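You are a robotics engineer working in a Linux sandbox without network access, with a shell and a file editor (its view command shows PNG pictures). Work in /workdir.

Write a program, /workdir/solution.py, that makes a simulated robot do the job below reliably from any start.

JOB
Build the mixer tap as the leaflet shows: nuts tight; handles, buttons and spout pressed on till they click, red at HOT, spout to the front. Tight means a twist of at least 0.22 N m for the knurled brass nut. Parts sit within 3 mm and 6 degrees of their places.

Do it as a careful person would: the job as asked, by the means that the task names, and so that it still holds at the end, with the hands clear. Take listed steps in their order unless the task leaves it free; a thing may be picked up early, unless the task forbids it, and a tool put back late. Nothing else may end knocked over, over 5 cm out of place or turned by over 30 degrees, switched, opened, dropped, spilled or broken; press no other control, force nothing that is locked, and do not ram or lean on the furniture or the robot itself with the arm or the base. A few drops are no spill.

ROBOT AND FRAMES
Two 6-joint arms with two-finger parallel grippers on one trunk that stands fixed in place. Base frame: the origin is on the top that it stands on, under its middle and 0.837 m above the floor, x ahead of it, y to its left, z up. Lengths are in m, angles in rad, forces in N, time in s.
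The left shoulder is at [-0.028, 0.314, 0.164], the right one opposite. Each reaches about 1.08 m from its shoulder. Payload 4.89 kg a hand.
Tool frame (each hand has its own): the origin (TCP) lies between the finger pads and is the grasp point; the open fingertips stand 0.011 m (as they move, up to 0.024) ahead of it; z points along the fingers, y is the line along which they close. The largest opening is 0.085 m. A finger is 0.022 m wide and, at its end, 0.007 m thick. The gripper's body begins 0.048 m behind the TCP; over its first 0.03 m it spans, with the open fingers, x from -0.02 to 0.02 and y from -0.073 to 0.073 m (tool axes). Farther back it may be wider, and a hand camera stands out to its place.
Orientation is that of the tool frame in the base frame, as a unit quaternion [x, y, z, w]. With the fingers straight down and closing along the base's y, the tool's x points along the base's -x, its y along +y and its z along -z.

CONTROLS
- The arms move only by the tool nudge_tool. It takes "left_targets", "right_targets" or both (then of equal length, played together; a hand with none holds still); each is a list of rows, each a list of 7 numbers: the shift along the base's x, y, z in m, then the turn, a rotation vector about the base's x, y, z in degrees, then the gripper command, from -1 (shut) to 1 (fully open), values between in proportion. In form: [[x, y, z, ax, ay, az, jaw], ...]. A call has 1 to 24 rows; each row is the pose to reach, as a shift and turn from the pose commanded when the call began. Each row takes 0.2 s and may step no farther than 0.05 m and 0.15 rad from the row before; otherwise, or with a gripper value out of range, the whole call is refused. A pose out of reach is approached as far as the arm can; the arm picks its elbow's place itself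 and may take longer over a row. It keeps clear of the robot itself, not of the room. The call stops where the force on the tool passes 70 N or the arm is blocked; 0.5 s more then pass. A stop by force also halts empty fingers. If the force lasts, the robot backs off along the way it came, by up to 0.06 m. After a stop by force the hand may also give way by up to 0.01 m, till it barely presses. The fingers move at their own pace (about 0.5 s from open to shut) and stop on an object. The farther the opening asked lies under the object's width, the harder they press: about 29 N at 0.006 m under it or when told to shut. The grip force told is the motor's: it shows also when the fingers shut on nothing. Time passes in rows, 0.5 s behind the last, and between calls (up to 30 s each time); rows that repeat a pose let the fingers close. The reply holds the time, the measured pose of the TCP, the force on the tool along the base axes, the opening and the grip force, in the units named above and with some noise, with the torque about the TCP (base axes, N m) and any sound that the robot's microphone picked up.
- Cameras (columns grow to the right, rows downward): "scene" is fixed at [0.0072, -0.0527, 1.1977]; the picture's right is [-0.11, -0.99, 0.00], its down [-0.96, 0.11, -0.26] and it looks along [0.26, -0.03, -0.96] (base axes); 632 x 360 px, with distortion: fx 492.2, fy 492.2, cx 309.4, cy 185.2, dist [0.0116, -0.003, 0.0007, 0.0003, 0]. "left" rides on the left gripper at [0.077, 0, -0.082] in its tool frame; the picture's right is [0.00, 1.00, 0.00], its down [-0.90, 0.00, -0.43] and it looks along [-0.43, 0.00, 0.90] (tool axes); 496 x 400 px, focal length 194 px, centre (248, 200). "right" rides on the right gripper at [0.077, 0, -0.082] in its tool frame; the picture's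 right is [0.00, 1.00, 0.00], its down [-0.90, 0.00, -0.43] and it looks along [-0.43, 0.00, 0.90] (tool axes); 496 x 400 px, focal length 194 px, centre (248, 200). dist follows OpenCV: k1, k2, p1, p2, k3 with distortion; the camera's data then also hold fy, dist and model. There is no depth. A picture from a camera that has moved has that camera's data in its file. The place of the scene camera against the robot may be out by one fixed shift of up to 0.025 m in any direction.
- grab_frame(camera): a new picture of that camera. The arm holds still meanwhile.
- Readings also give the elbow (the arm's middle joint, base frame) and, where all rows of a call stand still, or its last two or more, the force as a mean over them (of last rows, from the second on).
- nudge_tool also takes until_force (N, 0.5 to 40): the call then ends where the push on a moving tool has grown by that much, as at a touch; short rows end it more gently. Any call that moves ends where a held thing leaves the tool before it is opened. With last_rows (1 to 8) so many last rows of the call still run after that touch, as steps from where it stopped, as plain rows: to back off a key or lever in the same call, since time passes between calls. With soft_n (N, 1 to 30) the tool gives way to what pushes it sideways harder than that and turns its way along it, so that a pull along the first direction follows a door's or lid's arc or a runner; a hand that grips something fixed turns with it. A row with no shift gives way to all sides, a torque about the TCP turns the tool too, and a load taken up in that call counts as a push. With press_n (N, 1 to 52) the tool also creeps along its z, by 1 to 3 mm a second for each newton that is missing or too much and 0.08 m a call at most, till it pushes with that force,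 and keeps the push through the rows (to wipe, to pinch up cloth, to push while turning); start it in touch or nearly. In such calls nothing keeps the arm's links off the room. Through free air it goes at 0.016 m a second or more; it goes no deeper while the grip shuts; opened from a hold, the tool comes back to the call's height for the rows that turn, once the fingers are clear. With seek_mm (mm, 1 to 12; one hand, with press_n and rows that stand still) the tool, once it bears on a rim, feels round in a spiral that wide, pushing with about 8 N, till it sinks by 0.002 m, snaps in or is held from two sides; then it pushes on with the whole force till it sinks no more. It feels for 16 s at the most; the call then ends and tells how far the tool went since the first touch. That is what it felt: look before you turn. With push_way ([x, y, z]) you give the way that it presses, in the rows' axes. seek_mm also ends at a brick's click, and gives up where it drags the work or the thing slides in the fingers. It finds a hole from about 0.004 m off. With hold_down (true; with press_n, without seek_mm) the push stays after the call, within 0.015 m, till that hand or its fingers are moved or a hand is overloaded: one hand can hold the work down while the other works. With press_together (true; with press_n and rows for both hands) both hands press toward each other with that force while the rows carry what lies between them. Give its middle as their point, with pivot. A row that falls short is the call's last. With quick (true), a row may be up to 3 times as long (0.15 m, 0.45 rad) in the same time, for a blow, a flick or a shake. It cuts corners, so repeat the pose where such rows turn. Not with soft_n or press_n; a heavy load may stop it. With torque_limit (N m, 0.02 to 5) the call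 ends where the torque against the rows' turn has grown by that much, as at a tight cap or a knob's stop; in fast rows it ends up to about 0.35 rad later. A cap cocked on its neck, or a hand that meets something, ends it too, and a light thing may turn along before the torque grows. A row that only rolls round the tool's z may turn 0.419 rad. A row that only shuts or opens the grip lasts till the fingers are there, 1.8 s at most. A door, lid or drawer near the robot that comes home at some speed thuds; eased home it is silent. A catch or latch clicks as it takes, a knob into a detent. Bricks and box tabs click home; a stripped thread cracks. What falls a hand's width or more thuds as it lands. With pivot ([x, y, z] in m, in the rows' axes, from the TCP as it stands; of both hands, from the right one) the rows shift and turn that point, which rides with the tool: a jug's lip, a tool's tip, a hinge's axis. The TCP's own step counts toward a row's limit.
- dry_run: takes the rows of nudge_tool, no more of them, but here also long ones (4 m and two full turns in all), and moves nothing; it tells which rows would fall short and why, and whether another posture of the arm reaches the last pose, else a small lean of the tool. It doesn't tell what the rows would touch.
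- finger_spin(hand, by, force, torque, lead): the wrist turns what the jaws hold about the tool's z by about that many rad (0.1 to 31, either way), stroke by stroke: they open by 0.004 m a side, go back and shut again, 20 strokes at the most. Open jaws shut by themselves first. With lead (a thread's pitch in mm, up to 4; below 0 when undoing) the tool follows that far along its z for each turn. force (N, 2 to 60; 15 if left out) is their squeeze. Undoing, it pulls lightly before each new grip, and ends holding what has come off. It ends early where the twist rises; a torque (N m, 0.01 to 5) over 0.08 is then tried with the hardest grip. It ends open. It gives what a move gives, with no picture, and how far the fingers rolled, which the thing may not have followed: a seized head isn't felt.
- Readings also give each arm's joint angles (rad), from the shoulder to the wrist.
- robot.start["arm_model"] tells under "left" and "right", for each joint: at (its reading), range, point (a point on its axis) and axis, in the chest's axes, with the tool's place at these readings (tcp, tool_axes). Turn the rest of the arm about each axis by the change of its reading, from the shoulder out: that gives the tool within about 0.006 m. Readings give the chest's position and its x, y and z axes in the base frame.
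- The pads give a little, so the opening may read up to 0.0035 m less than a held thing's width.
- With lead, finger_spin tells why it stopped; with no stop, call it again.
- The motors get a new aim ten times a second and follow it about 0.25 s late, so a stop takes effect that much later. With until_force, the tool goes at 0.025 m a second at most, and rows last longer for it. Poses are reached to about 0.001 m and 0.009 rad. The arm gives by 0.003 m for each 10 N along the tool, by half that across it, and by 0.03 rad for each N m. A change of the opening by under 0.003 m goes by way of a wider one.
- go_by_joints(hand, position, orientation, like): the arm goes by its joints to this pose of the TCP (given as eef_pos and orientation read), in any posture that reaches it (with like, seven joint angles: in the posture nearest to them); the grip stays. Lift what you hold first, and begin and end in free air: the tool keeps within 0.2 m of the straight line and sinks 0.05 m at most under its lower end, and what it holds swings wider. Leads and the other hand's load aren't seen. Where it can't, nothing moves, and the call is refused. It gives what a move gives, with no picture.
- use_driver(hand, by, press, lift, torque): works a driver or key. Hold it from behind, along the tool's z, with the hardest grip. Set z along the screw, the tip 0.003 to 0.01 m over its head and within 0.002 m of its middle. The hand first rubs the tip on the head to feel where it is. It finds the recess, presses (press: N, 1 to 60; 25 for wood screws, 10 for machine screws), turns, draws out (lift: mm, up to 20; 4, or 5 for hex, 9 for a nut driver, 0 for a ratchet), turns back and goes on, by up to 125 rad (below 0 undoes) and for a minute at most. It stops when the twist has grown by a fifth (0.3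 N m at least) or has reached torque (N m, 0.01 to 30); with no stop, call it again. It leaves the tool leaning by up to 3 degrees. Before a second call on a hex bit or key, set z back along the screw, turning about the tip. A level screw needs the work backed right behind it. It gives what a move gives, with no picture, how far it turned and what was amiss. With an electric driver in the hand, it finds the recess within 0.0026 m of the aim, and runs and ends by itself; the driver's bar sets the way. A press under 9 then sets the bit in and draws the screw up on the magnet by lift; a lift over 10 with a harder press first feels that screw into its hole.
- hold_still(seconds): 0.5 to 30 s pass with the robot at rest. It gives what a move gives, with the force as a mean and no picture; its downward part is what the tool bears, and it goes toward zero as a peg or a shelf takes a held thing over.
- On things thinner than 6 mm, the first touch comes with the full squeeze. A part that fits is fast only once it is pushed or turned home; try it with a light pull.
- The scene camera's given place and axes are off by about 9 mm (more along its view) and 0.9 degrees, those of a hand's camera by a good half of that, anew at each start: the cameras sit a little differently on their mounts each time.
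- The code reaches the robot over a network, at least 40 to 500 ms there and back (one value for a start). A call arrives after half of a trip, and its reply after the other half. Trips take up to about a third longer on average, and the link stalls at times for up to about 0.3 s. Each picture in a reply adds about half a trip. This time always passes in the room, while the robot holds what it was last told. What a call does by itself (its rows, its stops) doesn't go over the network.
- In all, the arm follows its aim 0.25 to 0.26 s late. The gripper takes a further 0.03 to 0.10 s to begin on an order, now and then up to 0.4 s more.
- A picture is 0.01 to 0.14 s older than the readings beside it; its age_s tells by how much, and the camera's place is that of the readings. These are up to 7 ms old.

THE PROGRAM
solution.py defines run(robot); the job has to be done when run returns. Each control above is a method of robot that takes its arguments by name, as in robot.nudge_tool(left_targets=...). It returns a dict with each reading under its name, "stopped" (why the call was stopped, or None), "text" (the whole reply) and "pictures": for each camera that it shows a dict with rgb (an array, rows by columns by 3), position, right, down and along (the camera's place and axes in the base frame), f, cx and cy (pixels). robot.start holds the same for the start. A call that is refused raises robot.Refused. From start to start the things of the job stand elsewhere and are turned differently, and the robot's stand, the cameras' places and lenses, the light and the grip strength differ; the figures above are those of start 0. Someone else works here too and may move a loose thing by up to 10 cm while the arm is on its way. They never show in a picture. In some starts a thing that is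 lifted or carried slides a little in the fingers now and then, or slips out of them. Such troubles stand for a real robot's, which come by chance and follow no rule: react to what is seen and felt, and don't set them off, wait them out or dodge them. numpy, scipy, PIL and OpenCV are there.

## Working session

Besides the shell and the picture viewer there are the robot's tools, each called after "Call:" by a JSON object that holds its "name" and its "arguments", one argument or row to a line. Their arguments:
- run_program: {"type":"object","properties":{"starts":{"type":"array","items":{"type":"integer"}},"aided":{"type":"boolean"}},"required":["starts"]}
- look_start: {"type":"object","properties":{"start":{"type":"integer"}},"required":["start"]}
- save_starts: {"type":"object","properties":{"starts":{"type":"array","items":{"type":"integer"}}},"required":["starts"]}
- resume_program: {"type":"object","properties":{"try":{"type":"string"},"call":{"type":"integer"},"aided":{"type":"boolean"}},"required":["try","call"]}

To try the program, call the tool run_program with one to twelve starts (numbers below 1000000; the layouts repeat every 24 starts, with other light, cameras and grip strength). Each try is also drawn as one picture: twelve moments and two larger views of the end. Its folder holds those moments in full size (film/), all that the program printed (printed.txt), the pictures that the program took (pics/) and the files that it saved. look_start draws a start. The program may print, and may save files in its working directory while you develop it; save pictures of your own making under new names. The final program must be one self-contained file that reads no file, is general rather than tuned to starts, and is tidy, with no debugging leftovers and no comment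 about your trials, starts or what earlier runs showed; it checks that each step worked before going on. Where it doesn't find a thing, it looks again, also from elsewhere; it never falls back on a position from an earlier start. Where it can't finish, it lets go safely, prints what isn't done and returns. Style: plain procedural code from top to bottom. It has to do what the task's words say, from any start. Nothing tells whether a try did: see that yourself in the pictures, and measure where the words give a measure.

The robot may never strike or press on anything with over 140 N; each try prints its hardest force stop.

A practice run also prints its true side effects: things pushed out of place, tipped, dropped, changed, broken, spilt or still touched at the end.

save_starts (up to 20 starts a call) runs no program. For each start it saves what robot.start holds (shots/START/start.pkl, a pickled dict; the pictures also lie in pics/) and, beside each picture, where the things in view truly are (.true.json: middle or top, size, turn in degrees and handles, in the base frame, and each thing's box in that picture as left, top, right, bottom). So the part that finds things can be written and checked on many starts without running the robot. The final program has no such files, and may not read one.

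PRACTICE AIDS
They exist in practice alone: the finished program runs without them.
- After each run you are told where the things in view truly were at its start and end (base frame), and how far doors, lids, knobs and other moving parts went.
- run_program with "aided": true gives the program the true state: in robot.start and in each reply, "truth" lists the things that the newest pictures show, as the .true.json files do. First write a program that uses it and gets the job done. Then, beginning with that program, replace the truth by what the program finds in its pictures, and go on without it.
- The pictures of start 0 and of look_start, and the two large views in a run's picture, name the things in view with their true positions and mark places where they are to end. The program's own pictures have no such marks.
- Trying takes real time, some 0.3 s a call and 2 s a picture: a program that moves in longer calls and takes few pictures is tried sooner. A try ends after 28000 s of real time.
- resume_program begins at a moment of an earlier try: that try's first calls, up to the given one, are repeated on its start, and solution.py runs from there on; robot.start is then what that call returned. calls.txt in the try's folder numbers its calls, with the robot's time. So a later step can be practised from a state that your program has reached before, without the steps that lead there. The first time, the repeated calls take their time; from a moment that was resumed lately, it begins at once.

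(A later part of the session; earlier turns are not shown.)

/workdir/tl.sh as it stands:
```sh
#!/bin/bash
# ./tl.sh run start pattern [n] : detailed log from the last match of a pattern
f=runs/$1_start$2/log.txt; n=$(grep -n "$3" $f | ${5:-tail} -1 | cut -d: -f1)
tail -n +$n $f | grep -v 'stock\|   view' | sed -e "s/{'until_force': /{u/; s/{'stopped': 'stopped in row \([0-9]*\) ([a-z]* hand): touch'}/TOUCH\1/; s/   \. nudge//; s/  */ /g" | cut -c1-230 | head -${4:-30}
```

```bash
cd /workdir && ./tl.sh 034 2 "===== tighten 2" 200 | sed -n '52,110p' | cut -c1-150; grep -o "heard[^}]*" runs/034_start*/log.txt | sort | uniq -c
```

```text
[548 1003s] right 2 [ 414.3 -142. 78.1] F [1.0, 0.6, 0.7] w 0.0349 
[549 1006s] right 13 {'torque_limit': 0.15} [ 417.8 -133.6 77.7] F [1.1, -0.9, 4.4] w 0.0349 T 0.02 
[550 1008s] right 2 {'torque_limit': 0.15} [ 419.5 -133.5 77.6] F [0.9, -0.2, 3.6] w 0.0349 T 0.00 
[551 1009s] right 2 [ 419.5 -133.5 76.7] F [0.1, -1.0, 0.3] w 0.0445 
[552 1013s] right 14 [ 413.8 -140.5 77. ] F [0.1, -0.3, -0.4] w 0.0445 
[553 1014s] right 2 [ 414.8 -142.3 76.9] F [1.1, 0.1, 0.3] w 0.0445 
[554 1015s] right 2 [ 414.5 -142. 77. ] F [1.2, 0.2, 0.0] w 0.0348 
[555 1019s] right 13 {'torque_limit': 0.15} [ 417.6 -133.6 76.5] F [3.0, -1.5, 1.2] w 0.0348 T 0.00 
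[556 1020s] right 2 {'torque_limit': 0.15} [ 419.3 -133.4 76.6] F [0.5, -0.6, -0.7] w 0.0348 T 0.00 
[557 1021s] right 2 [ 418.6 -132.7 76.8] F [-0.1, -0.7, 0.4] w 0.0443 
[558 1025s] right 14 [ 413.2 -140.3 77.1] F [-0.2, 0.2, 0.1] w 0.0443 
[559 1026s] right 2 [ 414.1 -142.2 77. ] F [0.4, 0.1, 0.2] w 0.0443 
[560 1027s] right 2 [ 413.9 -142.1 77.2] F [1.3, -0.1, 0.5] w 0.0347 
[561 1029s] right 13 {'torque_limit': 0.15} [ 412.9 -140.4 76.7] F [-3.0, -0.5, 0.5] w 0.0347 T -0.16 {'stopped': 'stopped in row 4 (right hand): the 
[562 1030s] right 2 [ 412.9 -140.4 76.6] F [-0.5, 0.4, -0.1] w 0.0444 
[563 1031s] right 3 [ 414.8 -142. 77.3] F [0.8, -0.7, 0.2] w 0.0444 
[564 1033s] right 2 [ 414.6 -141.9 77.4] F [0.0, 1.2, -0.5] w 0.0357 
[565 1037s] right 17 {'torque_limit': 0.33} [ 413.4 -137.5 77.2] F [0.7, -0.2, 1.3] w 0.0348 T 0.06 
[566 1039s] right 2 [ 413.4 -137.5 77.2] F [-0.3, -0.2, 0.5] w 0.0443 
[567 1041s] right 7 [ 414.2 -142.2 77.2] F [0.4, -0.2, 0.4] w 0.0443 
[568 1043s] right 2 [ 414.1 -142.2 77.3] F [0.5, 1.2, -0.3] w 0.0357 
[569 1048s] right 17 {'torque_limit': 0.33} [ 414.3 -137.6 76.7] F [0.1, -4.4, 0.1] w 0.0347 T -0.03 
[570 1049s] right 2 [ 413.6 -136.8 76.9] F [-0.2, -0.6, -0.2] w 0.0444 
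[571 1051s] right 7 [ 414.8 -142.1 76.7] F [0.6, 0.6, -0.1] w 0.0444 
[572 1053s] right 2 [ 414.5 -141.9 76.7] F [-0.1, 1.3, 0.1] w 0.0354 
[573 1058s] right 17 {'torque_limit': 0.33} [ 413.9 -137.7 76.3] F [2.1, 1.2, 0.9] w 0.0351 T 0.03 
[574 1060s] right 2 [ 413.9 -137.7 76.2] F [-0.3, 0.9, 0.5] w 0.0445 
[575 1062s] right 7 [ 413.8 -142.6 77.8] F [0.1, 0.7, -1.1] w 0.0445 
[576 1064s] right 2 [ 413.6 -142.3 77.8] F [-1.1, 1.7, -0.1] w 0.0355 
[577 1069s] right 17 {'torque_limit': 0.33} [ 413.8 -137.3 76.8] F [1.2, -0.3, 0.5] w 0.0347 T -0.02 
[578 1070s] right 2 [ 413.8 -137.3 76.7] F [-1.4, -0.2, 0.1] w 0.0444 
[579 1072s] right 7 [ 414.2 -143. 76.7] F [-0.3, 0.7, -0.3] w 0.0444 
[580 1074s] right 2 [ 414. -142.2 76.6] F [-1.4, 2.9, 0.1] w 0.0356 
[581 1080s] right 17 {'torque_limit': 0.33} [ 413.9 -137.7 76.8] F [0.6, -0.3, 2.2] w 0.0349 T -0.02 
[582 1081s] right 2 [ 413.8 -137.7 76.7] F [-0.4, 0.4, 0.0] w 0.0447 
[583 1083s] right 7 [ 413.9 -142. 77.3] F [0.3, 0.2, 0.8] w 0.0447 
[584 1085s] right 2 [ 413.7 -142. 77.4] F [0.2, -1.2, 0.3] w 0.0356 
[585 1089s] right 17 {'torque_limit': 0.33} [ 413.7 -137.6 76.5] F [-0.5, 0.3, 0.9] w 0.0353 T 0.01 
[586 1091s] right 2 [ 413.7 -137.6 76.5] F [1.2, 0.0, -0.4] w 0.0445 
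[587 1093s] right 7 [ 414.3 -142.5 76.7] F [0.1, 0.1, 0.1] w 0.0449 
[588 1095s] right 2 [ 414.2 -142.2 76.7] F [0.1, 5.0, -0.8] w 0.0356 
[589 1100s] right 17 {'torque_limit': 0.33} [ 414. -137.9 76.4] F [0.6, -0.7, 0.7] w 0.035 T -0.03 
[590 1101s] right 2 [ 414. -137.8 76.4] F [0.6, 0.4, 0.7] w 0.0444 
[591 1103s] right 7 [ 414.6 -142.8 77.1] F [0.0, -0.5, 0.8] w 0.0451 
[592 1105s] right 2 [ 414.1 -142.1 77.2] F [-1.8, 3.1, 0.8] w 0.0356 
[593 1110s] right 17 {'torque_limit': 0.33} [ 413.4 -137.8 76.7] F [-0.6, 0.4, 1.5] w 0.035 T -0.04 
[594 1112s] right 2 [ 413.4 -137.8 76.6] F [-0.6, 0.0, 0.7] w 0.0446 
[595 1114s] right 7 [ 414.9 -142.8 77.4] F [0.1, -0.7, -0.4] w 0.0446 
[596 1115s] right 2 [ 414.3 -142. 77.3] F [-2.2, 2.9, 0.7] w 0.0356 
[597 1120s] right 17 {'torque_limit': 0.33} [ 413.1 -137.6 76.7] F [0.1, -0.1, 0.7] w 0.035 T 0.03 
[598 1122s] right 2 [ 413.1 -137.5 76.7] F [0.8, -0.6, -0.9] w 0.0451 
[599 1124s] right 7 [ 414.3 -142.3 77.3] F [0.8, -0.3, -0.4] w 0.0451 
[600 1126s] right 2 [ 414.1 -142. 77.3] F [0.2, 0.9, -0.2] w 0.0355 
[601 1131s] right 17 {'torque_limit': 0.33} [ 413.8 -137.8 76.6] F [1.1, -1.0, 1.1] w 0.0353 T 0.03 
[602 1132s] right 2 [ 413.7 -137.7 76.5] F [0.6, -1.0, 0.6] w 0.0446 
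[603 1134s] right 7 [ 414.6 -143. 76.8] F [-0.1, -0.5, 0.2] w 0.0446 
[604 1136s] right 2 [ 414.2 -142.2 76.8] F [-1.4, 2.7, 0.2] w 0.0356 
[605 1141s] right 17 {'torque_limit': 0.33} [ 413.3 -137.5 76.4] F [-0.3, -3.7, 1.2] w 0.0353 T -0.01 
[606 1142s] right 2 [ 413.8 -136.7 76.2] F [-0.3, -0.6, 0.0] w 0.045 
      1 runs/034_start2/log.txt:heard': 'pop'
      4 runs/034_start2/log.txt:heard': 'snap'
      1 runs/034_start3/log.txt:heard': 'thud'
```

```bash
cd /workdir && ./tl.sh 034 3 "===== cover 3" 30 head| cut -c1-150; cat devtail.py | head -60
```

```text
[1537 2195s] ===== cover 3
[1537 2195s] plan cover right lean 7 [0, 0] room 10.0 open 58 tilt 0 [ 202.3 -247.3 0. ] -> [330.3 -33.8 46. ]
[1538 2200s] right 11 [ 202.1 -245.3 106.5] F [-0.3, -0.8, -0.9] w 0.0581 
[1540 2201s] colour 0.89 score 0.57 cover
[1540 2201s] closer [-0.2 -0.4 0. ] TRUTH-est [-0.1 0.8 0. ] tilt 0 yaw 163.0
[1541 2202s] right 1 [ 202. -245.2 106.6] F [-0.4, -0.2, -1.2] w 0.0581 
[1542 2206s] right 17 {u5} [ 202.1 -245.7 39.9] F [-0.8, -0.2, 0.0] w 0.0581 
[1543 2207s] right 2 {u5} [ 202.7 -244.8 31.9] F [1.3, -0.1, 0.1] w 0.0581 
[1544 2208s] right 1 {u5} [ 202.7 -245. 27.7] F [0.1, 0.2, 0.2] w 0.0581 
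[1545 2209s] right 2 [ 202.6 -245. 27.7] F [0.1, 0.4, -0.1] w 0.0581 
[1546 2210s] right 2 [ 202.6 -245. 27.7] F [0.6, -0.7, -0.5] w 0.0581 
[1547 2211s] right 2 [ 201.4 -245.3 27.7] F [0.3, -0.4, -0.5] w 0.0581 
[1548 2212s] right 2 [ 201.5 -245.4 27.8] F [-0.1, -0.7, -0.4] w 0.0581 
[1549 2213s] right 2 [ 201.6 -245.3 27.8] F [0.2, -0.9, 1.2] w 0.0428 
[1550 2215s] right 4 [ 201.9 -244.6 48.4] F [-0.4, -0.7, 0.6] w 0.0428 
[1550 2215s] load [ 1. 0. 27.9] [-0.1228 -0. -0.9924]
[1551 2216s] right 3 [ 201.1 -246.5 112.1] F [-0.1, 0.4, -0.7] w 0.0428 
[1552 2218s] right 10 [ 277.2 -166.9 210.1] F [0.3, 0.0, 0.8] w 0.0004 {'stopped': 'stopped in row 7 (right hand): the held thing left the tool; the c
[1552 2218s] TROUBLE it slipped out of the fingers
[1552 2218s] LOOK ROUND [ 277.2 -166.9 0. ]
[1553 2220s] right 2 [ 270.8 -127.8 150.5] F [0.1, 0.4, 0.4] w 0.0504 
[1556 2224s] right 14 [ 237. -172.8 150.5] F [0.1, 0.3, 0.0] w 0.0504 
[1559 2229s] right 14 [ 283.9 -207.3 149.7] F [-0.2, -1.0, 1.3] w 0.0504 
[1562 2234s] right 14 [ 316.5 -161.8 183. ] F [0.8, 0.1, -0.2] w 0.0504 
[1564 2235s] refit_tap 0.64 [-0.1 0.1 0. ] 0.16
[1564 2235s] colour 0.08 score 0.76 blue button
[1564 2235s] colour 0.09 score 0.76 blue button
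[1564 2235s] colour 0.08 score 0.39 blue button
[1564 2235s] colour 0.11 score 0.39 blue button
[1564 2235s] colour 0.09 score 0.39 blue button


# ---- development only
import pickle, time as _time
np.set_printoptions(precision=4, suppress=True, linewidth=200)
_D = dict(n=0, score=0, calls=0, t0=_time.time())
def log(*a):
    with open('log.txt', 'a') as f: print('[%d %.0fs]' % (_D['calls'], now.reading['clock']), *a, file=f)
_call = call
def call(name, **kw):
    r = _call(name, **kw); _D['calls'] += 1; _D['last'] = r
    h = kw.get('hand') or kw.get('camera') or ('left' if 'left_targets' in kw else 'right')
    if name == 'grab_frame' or kw.get('seconds') == 0.5: return r
    opt = {k: v for k, v in kw.items() if not k.endswith('_targets')}
    extra = {k: str(v)[:260] for k, v in r.items() if not k.startswith(('left_', 'right_', 'chest', 'head ', 'left joints', 'right joints')) and k not in ('text', 'clock', 'truth', 'pictures') and v is not None}
    extra = {k: v for k, v in extra.items() if not k.startswith('stopped in')}
    if 'stopped' in extra: extra['stopped'] = extra['stopped'].replace("the force on the tool changed by as much as was asked; the commanded pose now lies on the row's line, as far along as the tool got", 'touch')
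    if 'reach' in r['text'] or name == 'dry_run': extra['text'] = ' | '.join(l for l in r['text'].split('\n') if 'reach' in l)[:300]
    R = now.reading
    log('   .', name[:5], h, len(kw.get(h + '_targets', [])), opt or '', np.round(np.array(R[h + '_eef_pos']) * 1000, 1), 'F', R[h + '_wrist_force'], 'w', R[h + '_grip_width'], ('foot %s' % _mm(held_part(h).origin - min((level(p.origin) for p in now.tap[1:4]), key=lambda o: length(o - held_part(h).origin))) if now.load and ('until_force' in kw or 'press_n' in kw) else ''), 'T %.2f' % R[h + '_torque'][2] if 'torque_limit' in kw else '', extra or '')
    return r
_take_view = take_view
def take_view(hand):
    v = _take_view(hand); r = _D['last']; _D['n'] += 1
    d = dict(r['pictures'][hand]); d['truth'] = r.get('truth'); d['read'] = {k: x for k, x in now.reading.items() if k not in ('pictures', 'truth')}
    d['mount'] = now.mount.get(hand); d['robot'] = v.robot; d['held'] = [(p.kind, p.origin, p.axes) for p in v.held]
    d['things'] = [(p.kind, p.origin, p.axes) for p in things()]
    v.name = f"s{_D['n']:03d}_{hand}"; v.truth = d['truth']
    pickle.dump(d, open(v.name + '.pkl', 'wb')); log('   view', v.name)
    return v
_KIND={'orange seal':'seal','valve cartridge':'cartridge','bell cover':'cover','riser pipe':'riser','coil spring':'spring','black collar':'collar','knurled brass nut':'nut','cross handle':'handle','swan neck':'spout','mixer body':'plate'}
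def _mm(v): return np.round(np.array(v) / MM, 1)
def _truth(p):
    T = [t for t in _D.get('truth') or [] if _KIND.get(t['name'], t['name']) == p.kind]
    if not T: return ''
    t = min(T, key=lambda t: length(middle_of(p) - t['centre']))
    return 'TRUTH-est %s tilt %s yaw %s' % (_mm(t['centre'] - middle_of(p)), t['tilt'], t['yaw'])
def _wrap(name, before=None, after=None):
    f = globals()[name]
    def g(*a, **k):
        m = before(*a, **k) if before else None
        r = f(*a, **k)
        if after: after(r, m, *a, **k)
        return r
    globals()[name] = g
_wrap('check_seated', after=lambda r, m, h, p: log('PLACED', p.kind, _truth(p)))
_wrap('take_view', after=lambda r, m, h: _D.update(truth=r.truth))
_wrap('fit_part', before=lambda k, s: log('=====', k, s))
_wrap('tighten', before=lambda s: log('===== tighten', s))
_wrap('look_round', before=lambda p: log('LOOK ROUND', _mm(p)))
_wrap('survey', before=lambda: log('SURVEY'), after=lambda r, m: log('mount', now.mount))
_wrap('take_stock', after=lambda r, m, v: log('stock', [(p.kind, *np.round(middle_of(p) / MM).astype(int).tolist(), int(tilt_of(p.axes) / DEG)) for p in now.loose + now.tap[:1]], 'missing', [k for k in RESTS if missing(k)]))
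_wrap('take', before=lambda p: log('plan', p.part.kind, p.hand, 'lean %.0f' % (p.grip[0] / DEG), p.grip[1:], 'room %.1f' % (p.room / MM), 'open %.0f' % (p.opening / MM), 'tilt %.0f' % (tilt_of(p.part.axes) / DEG), _mm(p.part.origin), '->', _mm(p.goal.origin)), after=lambda r, m, p: log('load', _mm(now.load.origin), now.load.axes[:, 2]))
_wrap('fit', after=lambda r, m, *a, **k: _D.update(score=r[1]))
_wrap('colour_match', after=lambda r, m, v, p: len(v) == 1 and log('  colour %.2f score %.2f' % (r, _D['score']), p.kind))
_wrap('look_closer', after=lambda r, m, h, p: log('closer', _mm(r.origin - p.part.origin), _truth(r)))
_wrap('refit_load', before=lambda v: now.load, after=lambda r, m, v: log('refit_load score %.2f' % r, _mm(now.load.origin - m.origin), 'turn', np.round(turn_between(m.axes, now.load.axes) / DEG, 1), _truth(v.held[0])))
_wrap('refit_tap', before=lambda v: now.tap[0], after=lambda r, m, v: log('refit_tap %.2f' % _D['score'], _mm(now.tap[0].origin - m.origin), '%.2f' % (turn_between(m.axes, now.tap[0].axes)[2] / DEG)))
_wrap('guide_at', after=lambda r, m, v, s: log('guide %.2f' % _D['score'], r.kind, 'top-socket', _mm(level(r.origin + r.axes[:, 2] * r.shape.height - now.tap[s].origin)), _truth(r)))
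_wrap('lower_onto', after=lambda r, m, h, t, g, s: log('seated foot', _mm(held_part(h).origin - level(now.tap[s].origin)), 'clicked', now.clicked))
```

```bash
cd /workdir && grep -n "heard" runs/034_start*/log.txt | cut -c1-330; ./tl.sh 034 3 "===== tighten 2" 90 | tail -14 | cut -c1-150; sed -n '561,566p' runs/034_start2/calls.txt | cut -c1-300; ls runs/034_start2 | head -20
```

```text
runs/034_start2/log.txt:892:[795 1480s]    . nudge right 8 {'press_n': 22, 'push_way': [0, 0, -1]} [ 400.4 -215.6  113.6] F [-9.4, 5.1, 22.7] w 0.0358 foot [-0.4  0.7 80.7]  {'heard': 'snap'}
runs/034_start2/log.txt:941:[836 1547s]    . nudge right 6 {'press_n': np.float64(10.0), 'push_way': [0, 0, -1]} [435.4 -67.1 115. ] F [1.1, 2.3, 7.0] w 0.0357 foot [ 0.9 -0.  81.3]  {'heard': 'snap'}
runs/034_start2/log.txt:943:[837 1549s]    . nudge right 2  [435.4 -67.1 114.9] F [0.1, -0.7, -0.4] w 0.0465   {'heard': 'pop'}
runs/034_start2/log.txt:978:[865 1595s]    . nudge right 11 {'until_force': 3.5} [ 400.  -210.5  132.8] F [0.0, -0.9, -0.3] w 0.0175 foot [  0.1   0.2 105.2]  {'stopped': 'stopped in row 10 (right hand): touch', 'heard': 'snap'}
runs/034_start2/log.txt:1089:[978 1814s]    . nudge right 11 {'until_force': 3.5} [437.2 -66.1 134. ] F [-1.8, 0.0, -1.1] w 0.0169 foot [ -0.5  -0.4 107.7]  {'stopped': 'stopped in row 7 (right hand): touch', 'heard': 'snap'}
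runs/034_start3/log.txt:1651:[1552 2218s]    . nudge right 10  [ 277.2 -166.9  210.1] F [0.3, 0.0, 0.8] w 0.0004   {'stopped': 'stopped in row 7 (right hand): the held thing left the tool; the commanded pose is now the measured one', 'heard': 'thud'}
[1504 2144s] closer [-0. -0.1 0. ] TRUTH-est [-0.1 -0.1 0. ] tilt 0 yaw -105.0
[1505 2146s] right 1 [ 458.4 -198.9 107.9] F [0.1, 0.6, 0.7] w 0.0582 
[1506 2150s] right 18 {u5} [ 460.3 -199.4 38.2] F [-0.1, 1.1, 0.7] w 0.0582 
[1507 2151s] right 2 {u5} [ 460.6 -198.7 30.4] F [0.8, -0.5, 0.1] w 0.0582 
[1508 2152s] right 1 {u5} [ 459.3 -198.5 26.6] F [0.1, 0.5, -0.3] w 0.0582 
[1509 2153s] right 2 [ 459. -199.3 26.8] F [0.3, 0.0, -0.1] w 0.0582 
[1510 2154s] right 2 [ 459. -199.3 26.8] F [0.5, -0.8, -0.7] w 0.0423 
[1511 2155s] right 4 [ 459.4 -198.8 47.2] F [0.3, 0.1, -0.4] w 0.0423 
[1511 2155s] load [ 0.2 0. 26.8] [-0.0014 -0. -1. ]
[1512 2157s] right 3 [ 457.9 -199.9 111.1] F [0.5, 0.3, -0.3] w 0.0423 
[1513 2158s] right 4 [ 363.9 -197.9 147.9] F [0.3, -0.5, -0.3] w 0.0423 
[1515 2159s] refit_load score 0.69 [-0. -0. 0.] turn [-0. -0. -0.] TRUTH-est [ 0.7 -0.2 -0.2] tilt 0 yaw -105.0
[1515 2159s] refit_tap 0.62 [-0.5 -0.7 0. ] -0.15
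[1515 2159s] guide 0.63 cartridge top-socket [-1.2 1. 0. ] TRUTH-est [ 1.4 -0.5 -0.3] tilt 0 yaw 122.0
561 1028.7 s nudge_tool
562 1030.1 s nudge_tool
563 1031.4 s nudge_tool
564 1032.8 s nudge_tool
565 1037.4 s nudge_tool
566 1038.8 s nudge_tool
calls.txt
film
film.png
log.txt
pics
printed.txt
s018_left.pkl
s019_left.pkl
s020_left.pkl
s021_left.pkl
s022_left.pkl
s023_left.pkl
s024_left.pkl
s025_left.pkl
s026_left.pkl
s027_left.pkl
s028_left.pkl
s029_left.pkl
s030_right.pkl
s031_right.pkl
```

```bash
cd /workdir && cat src/h_find.py src/i_look.py
```

```text
# ---------------------------------------------------------------- finding things

# Poses of each hand for looking over the whole top: x, y, z, yaw and lean (degrees).
LOOKOUTS = {"right": [(0.31, -0.54, 0.21, -170, 0), (0.37, -0.43, 0.22, -100, 0), (0.48, -0.38, 0.22, -45, -5), (0.47, -0.54, 0.22, 15, -10),
                      (0.36, -0.53, 0.22, 70, -10), (0.42, -0.26, 0.22, 0, 0), (0.43, -0.12, 0.23, 45, 10), (0.33, -0.04, 0.21, 100, -15),
                      (0.27, -0.12, 0.2, 170, 25), (0.3, -0.28, 0.21, 160, 0)],
            "left": [(0.28, 0.06, 0.21, 30, -15), (0.43, 0.03, 0.23, -20, 10), (0.4, -0.16, 0.22, -60, 0), (0.26, -0.3, 0.2, -90, 10),
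                     (0.27, -0.2, 0.2, -160, 0), (0.25, 0.02, 0.2, -175, 25), (0.32, -0.05, 0.21, -110, -15)]}


CELLS = np.array([[(x, y, 0.0) for y in np.arange(-0.72, 0.27, 0.003)] for x in np.arange(0.05, 0.68, 0.003)])

# Colours against the counter's (brightness, red over green, green over blue) and how far they stray.
BRASS, CHROME = ((-0.7, 0.35, 1.35), (0.9, 0.25, 0.5)), ((-0.4, -0.05, -0.05), (0.9, 0.3, 0.45))
COLOURS = {"seal": ((-0.6, 1.13, 0.33), (0.9, 0.25, 0.25)), "red button": ((-0.6, 1.8, -0.05), (0.9, 0.35, 0.25)),
           "blue button": ((-0.4, -0.72, -1.15), (0.9, 0.28, 0.3)), "nut": BRASS, "cartridge": BRASS,
           "collar": ((-1.3, -0.03, -0.08), (0.6, 0.2, 0.3)), "tray": ((-0.5, -0.37, -0.58), (0.7, 0.15, 0.2)),
           "plate": ((-0.75, -0.08, -0.15), (0.5, 0.12, 0.15)), "red dot": ((-0.5, 1.5, 0), (0.8, 0.45, 0.3))}

# How each kind of part may rest, likeliest first: its tilt and the step between the headings to try (degrees).
RESTS = {"seal": [(0, 360), (90, 36)], "red button": [(0, 360), (180, 360), (90, 30)], "blue button": [(0, 360), (180, 360), (90, 30)],
         "nut": [(0, 360), (25, 45), (180, 360), (90, 30)], "cartridge": [(0, 360), (101, 15), (78, 15)],
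         "collar": [(0, 360), (25, 45), (90, 36)], "riser": [(0, 360), (93, 8)], "spout": [(0, 10), (90, 10), (-90, 10)],
         "handle": [(0, 52), (35, 15), (160, 15)], "spring": [(0, 360), (90, 24)], "cover": [(0, 360), (20, 45), (180, 360), (105, 30)]}
ON_PEDESTALS = ("seal", "red button", "blue button")
LEAST_LIKENESS = {"seal": (0.6, 0.4), "red button": (0.6, 0.3), "blue button": (0.5, 0.25), "nut": (0.58, 0.3), "cartridge": (0.45, 0.35),
                  "collar": (0.55, 0.25), "riser": (0.46, 0.35), "spout": (0.45, 0.5), "handle": (0.39, 0.6), "spring": (0.44, 0.65),
                  "cover": (0.42, 0.7)}  # of a part's edges and of its colour


def look_over(hand):
    views = []
    for *tcp, yaw, lean in LOOKOUTS[hand]:
        go(hand, np.array(tcp), pointing(yaw * DEG, lean * DEG))
        views.append(take_view(hand))
    return views


def likeness(view, colours, kind):
    mean, stray = np.float32(COLOURS.get(kind, CHROME))
    return np.exp(-0.5 * (((colours - now.tint[view.hand] - mean) / stray) ** 2).sum(-1))


def worth(view, points):
    """How much a view tells about these places."""
    return in_sight(view, points, 0.003) * np.clip(1 - (length(points - view.place) / 0.6) ** 2, 0, 1)


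def cell_worth(view):
    if view.cells is None:
        view.cells = cv2.resize(worth(view, CELLS[::4, ::4] + 0.015 * UP), CELLS.shape[1::-1])
    return view.cells


def best_views(views, place, count=6):
    worths = [worth(view, place[None])[0] for view in views]
    return [views[k] for k in np.argsort(worths)[::-1][:count] if worths[k] > 0]


def counter_tint(views):
    return np.median(np.vstack([sample(view.planes, project(view, CELLS))[(cell_worth(view) > 0.5) & (CELLS[..., 0] < 0.5)]
                                for view in views]), 0)


def colour_map(views, kind, height):
    """For each cell, how much of this colour the views see at that height over it."""
    total = sum(cell_worth(view) * likeness(view, sample(view.planes, project(view, CELLS + height * UP)), kind) for view in views)
    return total / (sum(cell_worth(view) for view in views) + 0.15)


def at_cells(image, points):
    return sample(image.astype(np.float32), (points[..., 1::-1] - CELLS[0, 0, 1::-1]) / 0.003)


def peaks(image, count, apart=0.02):
    rows, columns = np.nonzero((image == maximum_filter(image, int(apart / 0.003) * 2 + 1)) & (image > 0))
    order = np.argsort(-image[rows, columns])[:count]
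    return list(zip(rows[order], columns[order]))


def find_leaflet(points):
    """The block behind the leaflet's face, from the points matched on it."""
    face = points[(points[:, 0] > 0.42) & (points[:, 2] > 0.012)]
    feet = face[:, 0] - face[:, 2] * np.tan(LEAFLET_LEAN)
    if len(face) < 20:
        return now.leaflet
    foot = feet[(abs(feet[:, None] - feet) < 0.003).sum(1).argmax()]
    low, high = np.percentile(face[abs(feet - foot) < 0.004, 1], [1, 99])
    return leaflet_block(np.array([foot, (low + high) / 2, 0]), 2 * LEAFLET_WIDTH - min(high - low + 0.03, LEAFLET_WIDTH))


def find_tray(views):
    blue = cv2.morphologyEx(np.uint8(colour_map(views, "tray", 0.01) > 0.35), cv2.MORPH_OPEN, np.ones((3, 3)))
    count, labels, sizes, _ = cv2.connectedComponentsWithStats(blue)
    if count < 2:
        raise Trouble("the tray is not to be seen")
    centre, (wide, long), angle = cv2.minAreaRect(np.float32(CELLS[labels == 1 + sizes[1:, 4].argmax()][:, :2]))
    tray = thing("tray", [*centre, 0], turn(UP * wrap((angle + 90 * (wide > long)) * DEG, np.pi)))
    (tray,), score = fit(views, [tray], [EX, EY], [UP], blurs=(4, 2, 1))
    if score < 0.3:
        raise Trouble("the tray is not to be seen")
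    return tray


def body_at(centre, axes):
    return [thing("plate", centre, axes)] + [thing("socket", centre + axes[:, 0] * k * SOCKET_SPACING, axes) for k in (-1, 0, 1)]


def find_body(views):
    """The plate, its x from HOT to COLD, and the three sockets; found by the plate's dark face and its two dots."""
    red, blue, dark = (colour_map(views, kind, 0.013) for kind in ("red dot", "blue button", "plate"))
    face = np.array([(x, y, 0) for x in np.linspace(-0.11, 0.11, 12) for y in (-0.05, 0.046)])
    spins = turn(np.arange(0, 360, 1.5)[:, None] * DEG * UP)
    guesses = []
    for cell in peaks(cv2.GaussianBlur(red, (0, 0), 1.5), 40):
        centres = CELLS[cell] - spins @ RED_DOT
        scores = at_cells(dark, carried(centres, spins, face)).mean(1) * at_cells(blue, carried(centres, spins, ring(0.004, 0, 5) + BLUE_DOT)).mean(1)
        guesses.append((scores.max() * min(red[cell], 0.15), centres[scores.argmax()], spins[scores.argmax()]))
    score, centre, axes = max(guesses, key=lambda guess: guess[0], default=(0, None, None))
    if score > 0.002:
        body, score = fit(best_views(views, centre, 8), body_at(centre, axes), [EX, EY], [UP], blurs=(3, 1.5, 1, 0.7))
    if score < 0.3:
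        raise Trouble("the mixer body is not to be seen")
    return body


def on_slab(slab, points):
    return (abs((points - slab.origin) @ slab.axes)[..., :2] < slab.shape.slab[:2]).all(-1)


def ground_height(points):
    return np.maximum(*(on_slab(slab, points) * slab.shape.slab[2] for slab in (now.tray, now.tap[0])))


def edge_maps(view):
    """For twelve directions, how much clearer than usual thereabouts an edge lies at or beside each pixel."""
    if view.edges is None:
        uu, uv, vv = dot(view.du, view.du), dot(view.du, view.dv), dot(view.dv, view.dv)
        maps = []
        for c, s, _ in np.float32(ring(1, 0, 24)[:12]):
            across = np.maximum(c * c * uu + 2 * c * s * uv + s * s * vv, 0)
            edge = np.maximum(np.sqrt(across) - 1.5 * np.sqrt(np.maximum(uu + vv - across, 0)), 0)
            maps.append(cv2.dilate(edge / (edge + 0.05), np.ones((3, 3))))
        view.edges = np.int8(100 * (np.array(maps) - 0.6 * cv2.GaussianBlur(np.mean(maps, 0), (0, 0), 4)))
    return view.edges


def edge_map(views, part, where, heights):
    """For the cells where it may be, how well the part's outline lies on edges with its middle over the cell."""
    total, weight = np.zeros(where.shape), np.full(where.shape, 0.3)
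    rows, columns = np.nonzero(where)
    tiles = rows // 40 * 100 + columns // 40
    for tile in np.unique(tiles):
        cells = rows[tiles == tile], columns[tiles == tile]
        places = CELLS[cells] + heights[cells][:, None] * UP
        centre = places.mean(0)
        for view in sorted(views, key=lambda view: -cell_worth(view)[cells].mean())[:5]:
            points, normals = outline(view, [shifted(part, centre - level(middle_of(part)))], rough=True)
            pick = np.linspace(0, len(points) - 1, min(len(points), 48)).astype(int)
            local = np.float32((points[pick] - centre) @ view.axes) + np.float32((places - view.place) @ view.axes)[:, None]
            u, v = (np.rint(view.centre[k] + view.f * local[..., k] / np.maximum(local[..., 2], 0.01)).astype(int) for k in (0, 1))
            maps, bins = edge_maps(view), np.rint(bearing(normals[pick]) / np.pi * 12).astype(int) % 12
            total[cells] += cell_worth(view)[cells] * maps[bins, np.clip(v, 0, maps.shape[1] - 1), np.clip(u, 0, maps.shape[2] - 1)].mean(1)
            weight[cells] += cell_worth(view)[cells]
    return total / weight / 100


def resting(kind, tilt, yaw):
    """A part at rest on the counter with this tilt; a tilted handle leans on two of its arms."""
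    axes = turn(UP * yaw) @ turn(EX * tilt) @ turn(UP * np.pi / 4 * (kind == "handle"))
    balls = balls_of([thing(kind, np.zeros(3), axes)])
    return thing(kind, -UP * (balls[:, 2] - balls[:, 3]).min(), axes)


def colour_match(views, part):
    points = balls_of([part])[:, :3]
    if is_round(part):
        points += 0.25 * (middle_of(part) - points)
    seen = [likeness(view, sample(view.planes, project(view, points)[None])[0], part.kind)[in_sight(view, points)] for view in views]
    return np.concatenate(seen + [[0]]).mean()


def is_round(part):
    return not part.shape.rods


def measure(views, part, others, blurs=(2, 1.5, 1, 0.7)):
    """A loose part's pose by the views and how well that fits them; upright and on its support where that fits as well."""
    spins = [] if is_round(part) else [part.axes[:, 2]]
    (free,), score = fit(views, [part], [EX, EY, UP], [*part.axes.T[:2], *spins], others, blurs)
    choices = [(score - 0.04, free)]
    if min(tilt_of(part.axes), tilt_of(free.axes)) < 20 * DEG:
        axes = turn(UP * bearing(free.axes[:, 0])) if spins else np.eye(3)
        origin = level(middle_of(free) - axes @ part.shape.middle)
        ground = ground_height(origin)
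        for height in {ground, ground * (1.9 if part.kind in ON_PEDESTALS else 1)}:
            (upright,), score = fit(views, [thing(part.kind, origin + height * UP, axes)], [EX, EY], [UP] * len(spins), others, blurs[-3:])
            choices.append((score, upright))
    score, part = max(choices, key=lambda choice: choice[0])
    return part, score


def overlap(part, others):
    """Whether the part would reach into any of the others."""
    points = balls_of([part])[:, :3]
    points = np.vstack([points, (points + middle_of(part)) / 2])
    return any(inside(other.shape, (points - other.origin) @ other.axes, 0.0015).mean() > 0.04 for other in others)


def sureness(views, part, score):
    """Over 1 where the edges and the colour speak for the part, and it rests on something; upside down is less likely."""
    edges, colour = LEAST_LIKENESS[part.kind]
    balls = balls_of([part])
    clearance = np.percentile(balls[:, 2] - balls[:, 3] - ground_height(balls[:, :3]), 2)
    odds = (clearance > -0.0045) * (0.9 if tilt_of(part.axes) > 125 * DEG else 1)
    return odds * score / edges * min(1, colour_match(views, part) / colour) ** 2


def candidates(views, kind, count, where, tilt, yaws):
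    """Likely poses of parts that rest with this tilt and one of these headings, each with its sureness."""
    heights = ground_height(CELLS) * (1.8 if kind in ON_PEDESTALS else 1)
    poses = [resting(kind, tilt * DEG, yaw) for yaw in yaws]
    maps, found = np.array([edge_map(views, pose, where, heights) for pose in poses]), []
    guesses = [(poses[maps[:, cell[0], cell[1]].argmax()], cell) for cell in peaks(maps.max(0), count + 12, 0.015)]
    guesses = [shifted(pose, CELLS[cell] + heights[cell] * UP - level(middle_of(pose))) for pose, cell in guesses]
    guesses = [guess for guess in guesses if not overlap(guess, things())
               and colour_match(best_views(views, middle_of(guess)), guess) > 0.5 * LEAST_LIKENESS[kind][1]]
    for guess in guesses[:count + 2]:
        near = best_views(views, middle_of(guess))
        part, score = measure(near, guess, things())
        found.append((sureness(near, part, score), part))
    return found


def find_parts(views, kind, count, where):
    """Up to so many parts of this kind that are not yet known, in these cells."""
    if kind in COLOURS:
        where = where & (maximum_filter(np.max([colour_map(views, kind, height) for height in (0.008, 0.017, 0.026)], 0), 5) > 0.3)
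    searches = [(where, tilt, np.arange(0, 360, step) * DEG) for tilt, step in RESTS[kind]]
    if kind in ("riser", "spout", "handle"):
        yaws = {"riser": [0], "spout": range(0, 360, 90), "handle": range(0, 90, 15)}[kind]
        searches.insert(0, (where & on_slab(now.tray, CELLS), 0, bearing(now.tray.axes[:, 0]) + np.array(yaws) * DEG))
    found, doubtful = [], where
    for cells, tilt, yaws in searches:
        found += candidates(views, kind, count, cells & doubtful, tilt, yaws)
        chosen = []
        for sure, part in sorted(found, key=lambda pair: -pair[0]):
            if sure > 1 and len(chosen) < count and not overlap(part, things() + [part for _, part in chosen]):
                chosen.append((sure, part))
        if len(chosen) == count and chosen[-1][0] > 1.1:
            doubtful = np.any([(length(level(CELLS - middle_of(part))) < 0.025) & (sure < 1.3) for sure, part in chosen], 0)
        if not doubtful.any():
            break
    return [part for _, part in chosen]


# ---------------------------------------------------------------- keeping track of things

def loose(kind):
    return [part for part in now.loose if part.kind == kind]


def missing(kind):
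    """How many parts of this kind are still to be fitted and have no known place."""
    wanted = sum(step[0] == kind for step in STEPS)
    return wanted - sum(part.kind == kind for part in things() + [now.load] * bool(now.load))


def moved_with(parts, plate):
    spin = plate.axes @ parts[0].axes.T
    return [shifted(part, plate.origin - parts[0].origin, spin, parts[0].origin) for part in parts]


def refit_tap(views):
    """Follows the tap where it has slid a little. Tells whether it is there."""
    tap = slide(views, now.tap, [EX, EY], 0.005)
    tap, score = fit(views, tap, [EX, EY], [UP], blurs=(2, 1, 0.7))
    if score > 0.4:
        now.tap = tap
    return score > 0.4


def take_stock(views):
    """Brings the places of the tray, the tap and the loose parts up to date with these views."""
    sight = sum(cell_worth(view) for view in views)
    shown = lambda part: at_cells(sight, middle_of(part)[None])[0] > 1.2
    if not now.tray or shown(now.tray) and fit(views, [now.tray], [EX, EY], [UP], blurs=(1,))[1] < 0.3:
        now.tray = find_tray(views)
    if not now.tap:
        now.tap = find_body(views)
    elif shown(now.tap[0]) and not refit_tap(best_views(views, now.tap[0].origin)):
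        now.tap = moved_with(now.tap, find_body(views)[0])
    for part in filter(shown, now.loose):
        now.loose, near = without(now.loose, part), best_views(views, middle_of(part))
        part, score = measure(near, part, things())
        now.loose += [part] * bool(sureness(near, part, score) > 0.95)
    for kind in filter(missing, RESTS):
        now.loose += find_parts(views, kind, missing(kind), (sight > 0.3) & (room_gap(CELLS + 0.01 * UP) > 0))


def survey():
    """Looks over the whole top with both hands' cameras; the first time, also finds how the cameras sit, and the leaflet."""
    views = {hand: look_over(hand) for hand in ([now.busy] if now.load else ["right", "left"])}
    if not now.tint:
        points = []
        for hand in HANDS:
            now.mount[hand], matched = calibrate(views[hand])
            now.tint[hand] = counter_tint([correct_view(view, now.mount[hand]) for view in views[hand]])
            points.append(matched)
        now.leaflet = find_leaflet(np.vstack(points))
    take_stock(sum(views.values(), []))
    now.floor = TRAVEL_FLOOR


def view_from(hand, tcp, tool):
    """A view from this pose, or from as near over it as there is room."""
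    go(hand, tcp, tool)
    return take_view(hand)


def views_round(place, count=4):
    """Views of a place from several sides, by whichever hand gets there."""
    views, yaws = [], bearing(now.aim[now.busy][1][:, 0]) + np.pi + np.array([0, 90, 180, 270, 45, 135, 225, 315]) * DEG
    for hand in [now.busy] + [other(now.busy)] * (not now.load):
        for yaw in yaws:
            tcp, tool = level(place) - 0.04 * heading(yaw) + max(0.15, place[2] + 0.08) * UP, pointing(yaw)
            joints = joints_for(hand, tcp, tool)[None]
            if len(views) < count and not np.isnan(joints[0, 0]) and room_for(hand, joints, FULL_OPENING, [])[0] > 0.015:
                try:
                    views.append(view_from(hand, tcp, tool))
                except Trouble:
                    lift_clear(hand)
    return views


def look_round(place):
    floor, now.floor = now.floor, 0.11
    try:
        take_stock(views_round(place))
    finally:
        now.floor = floor
```

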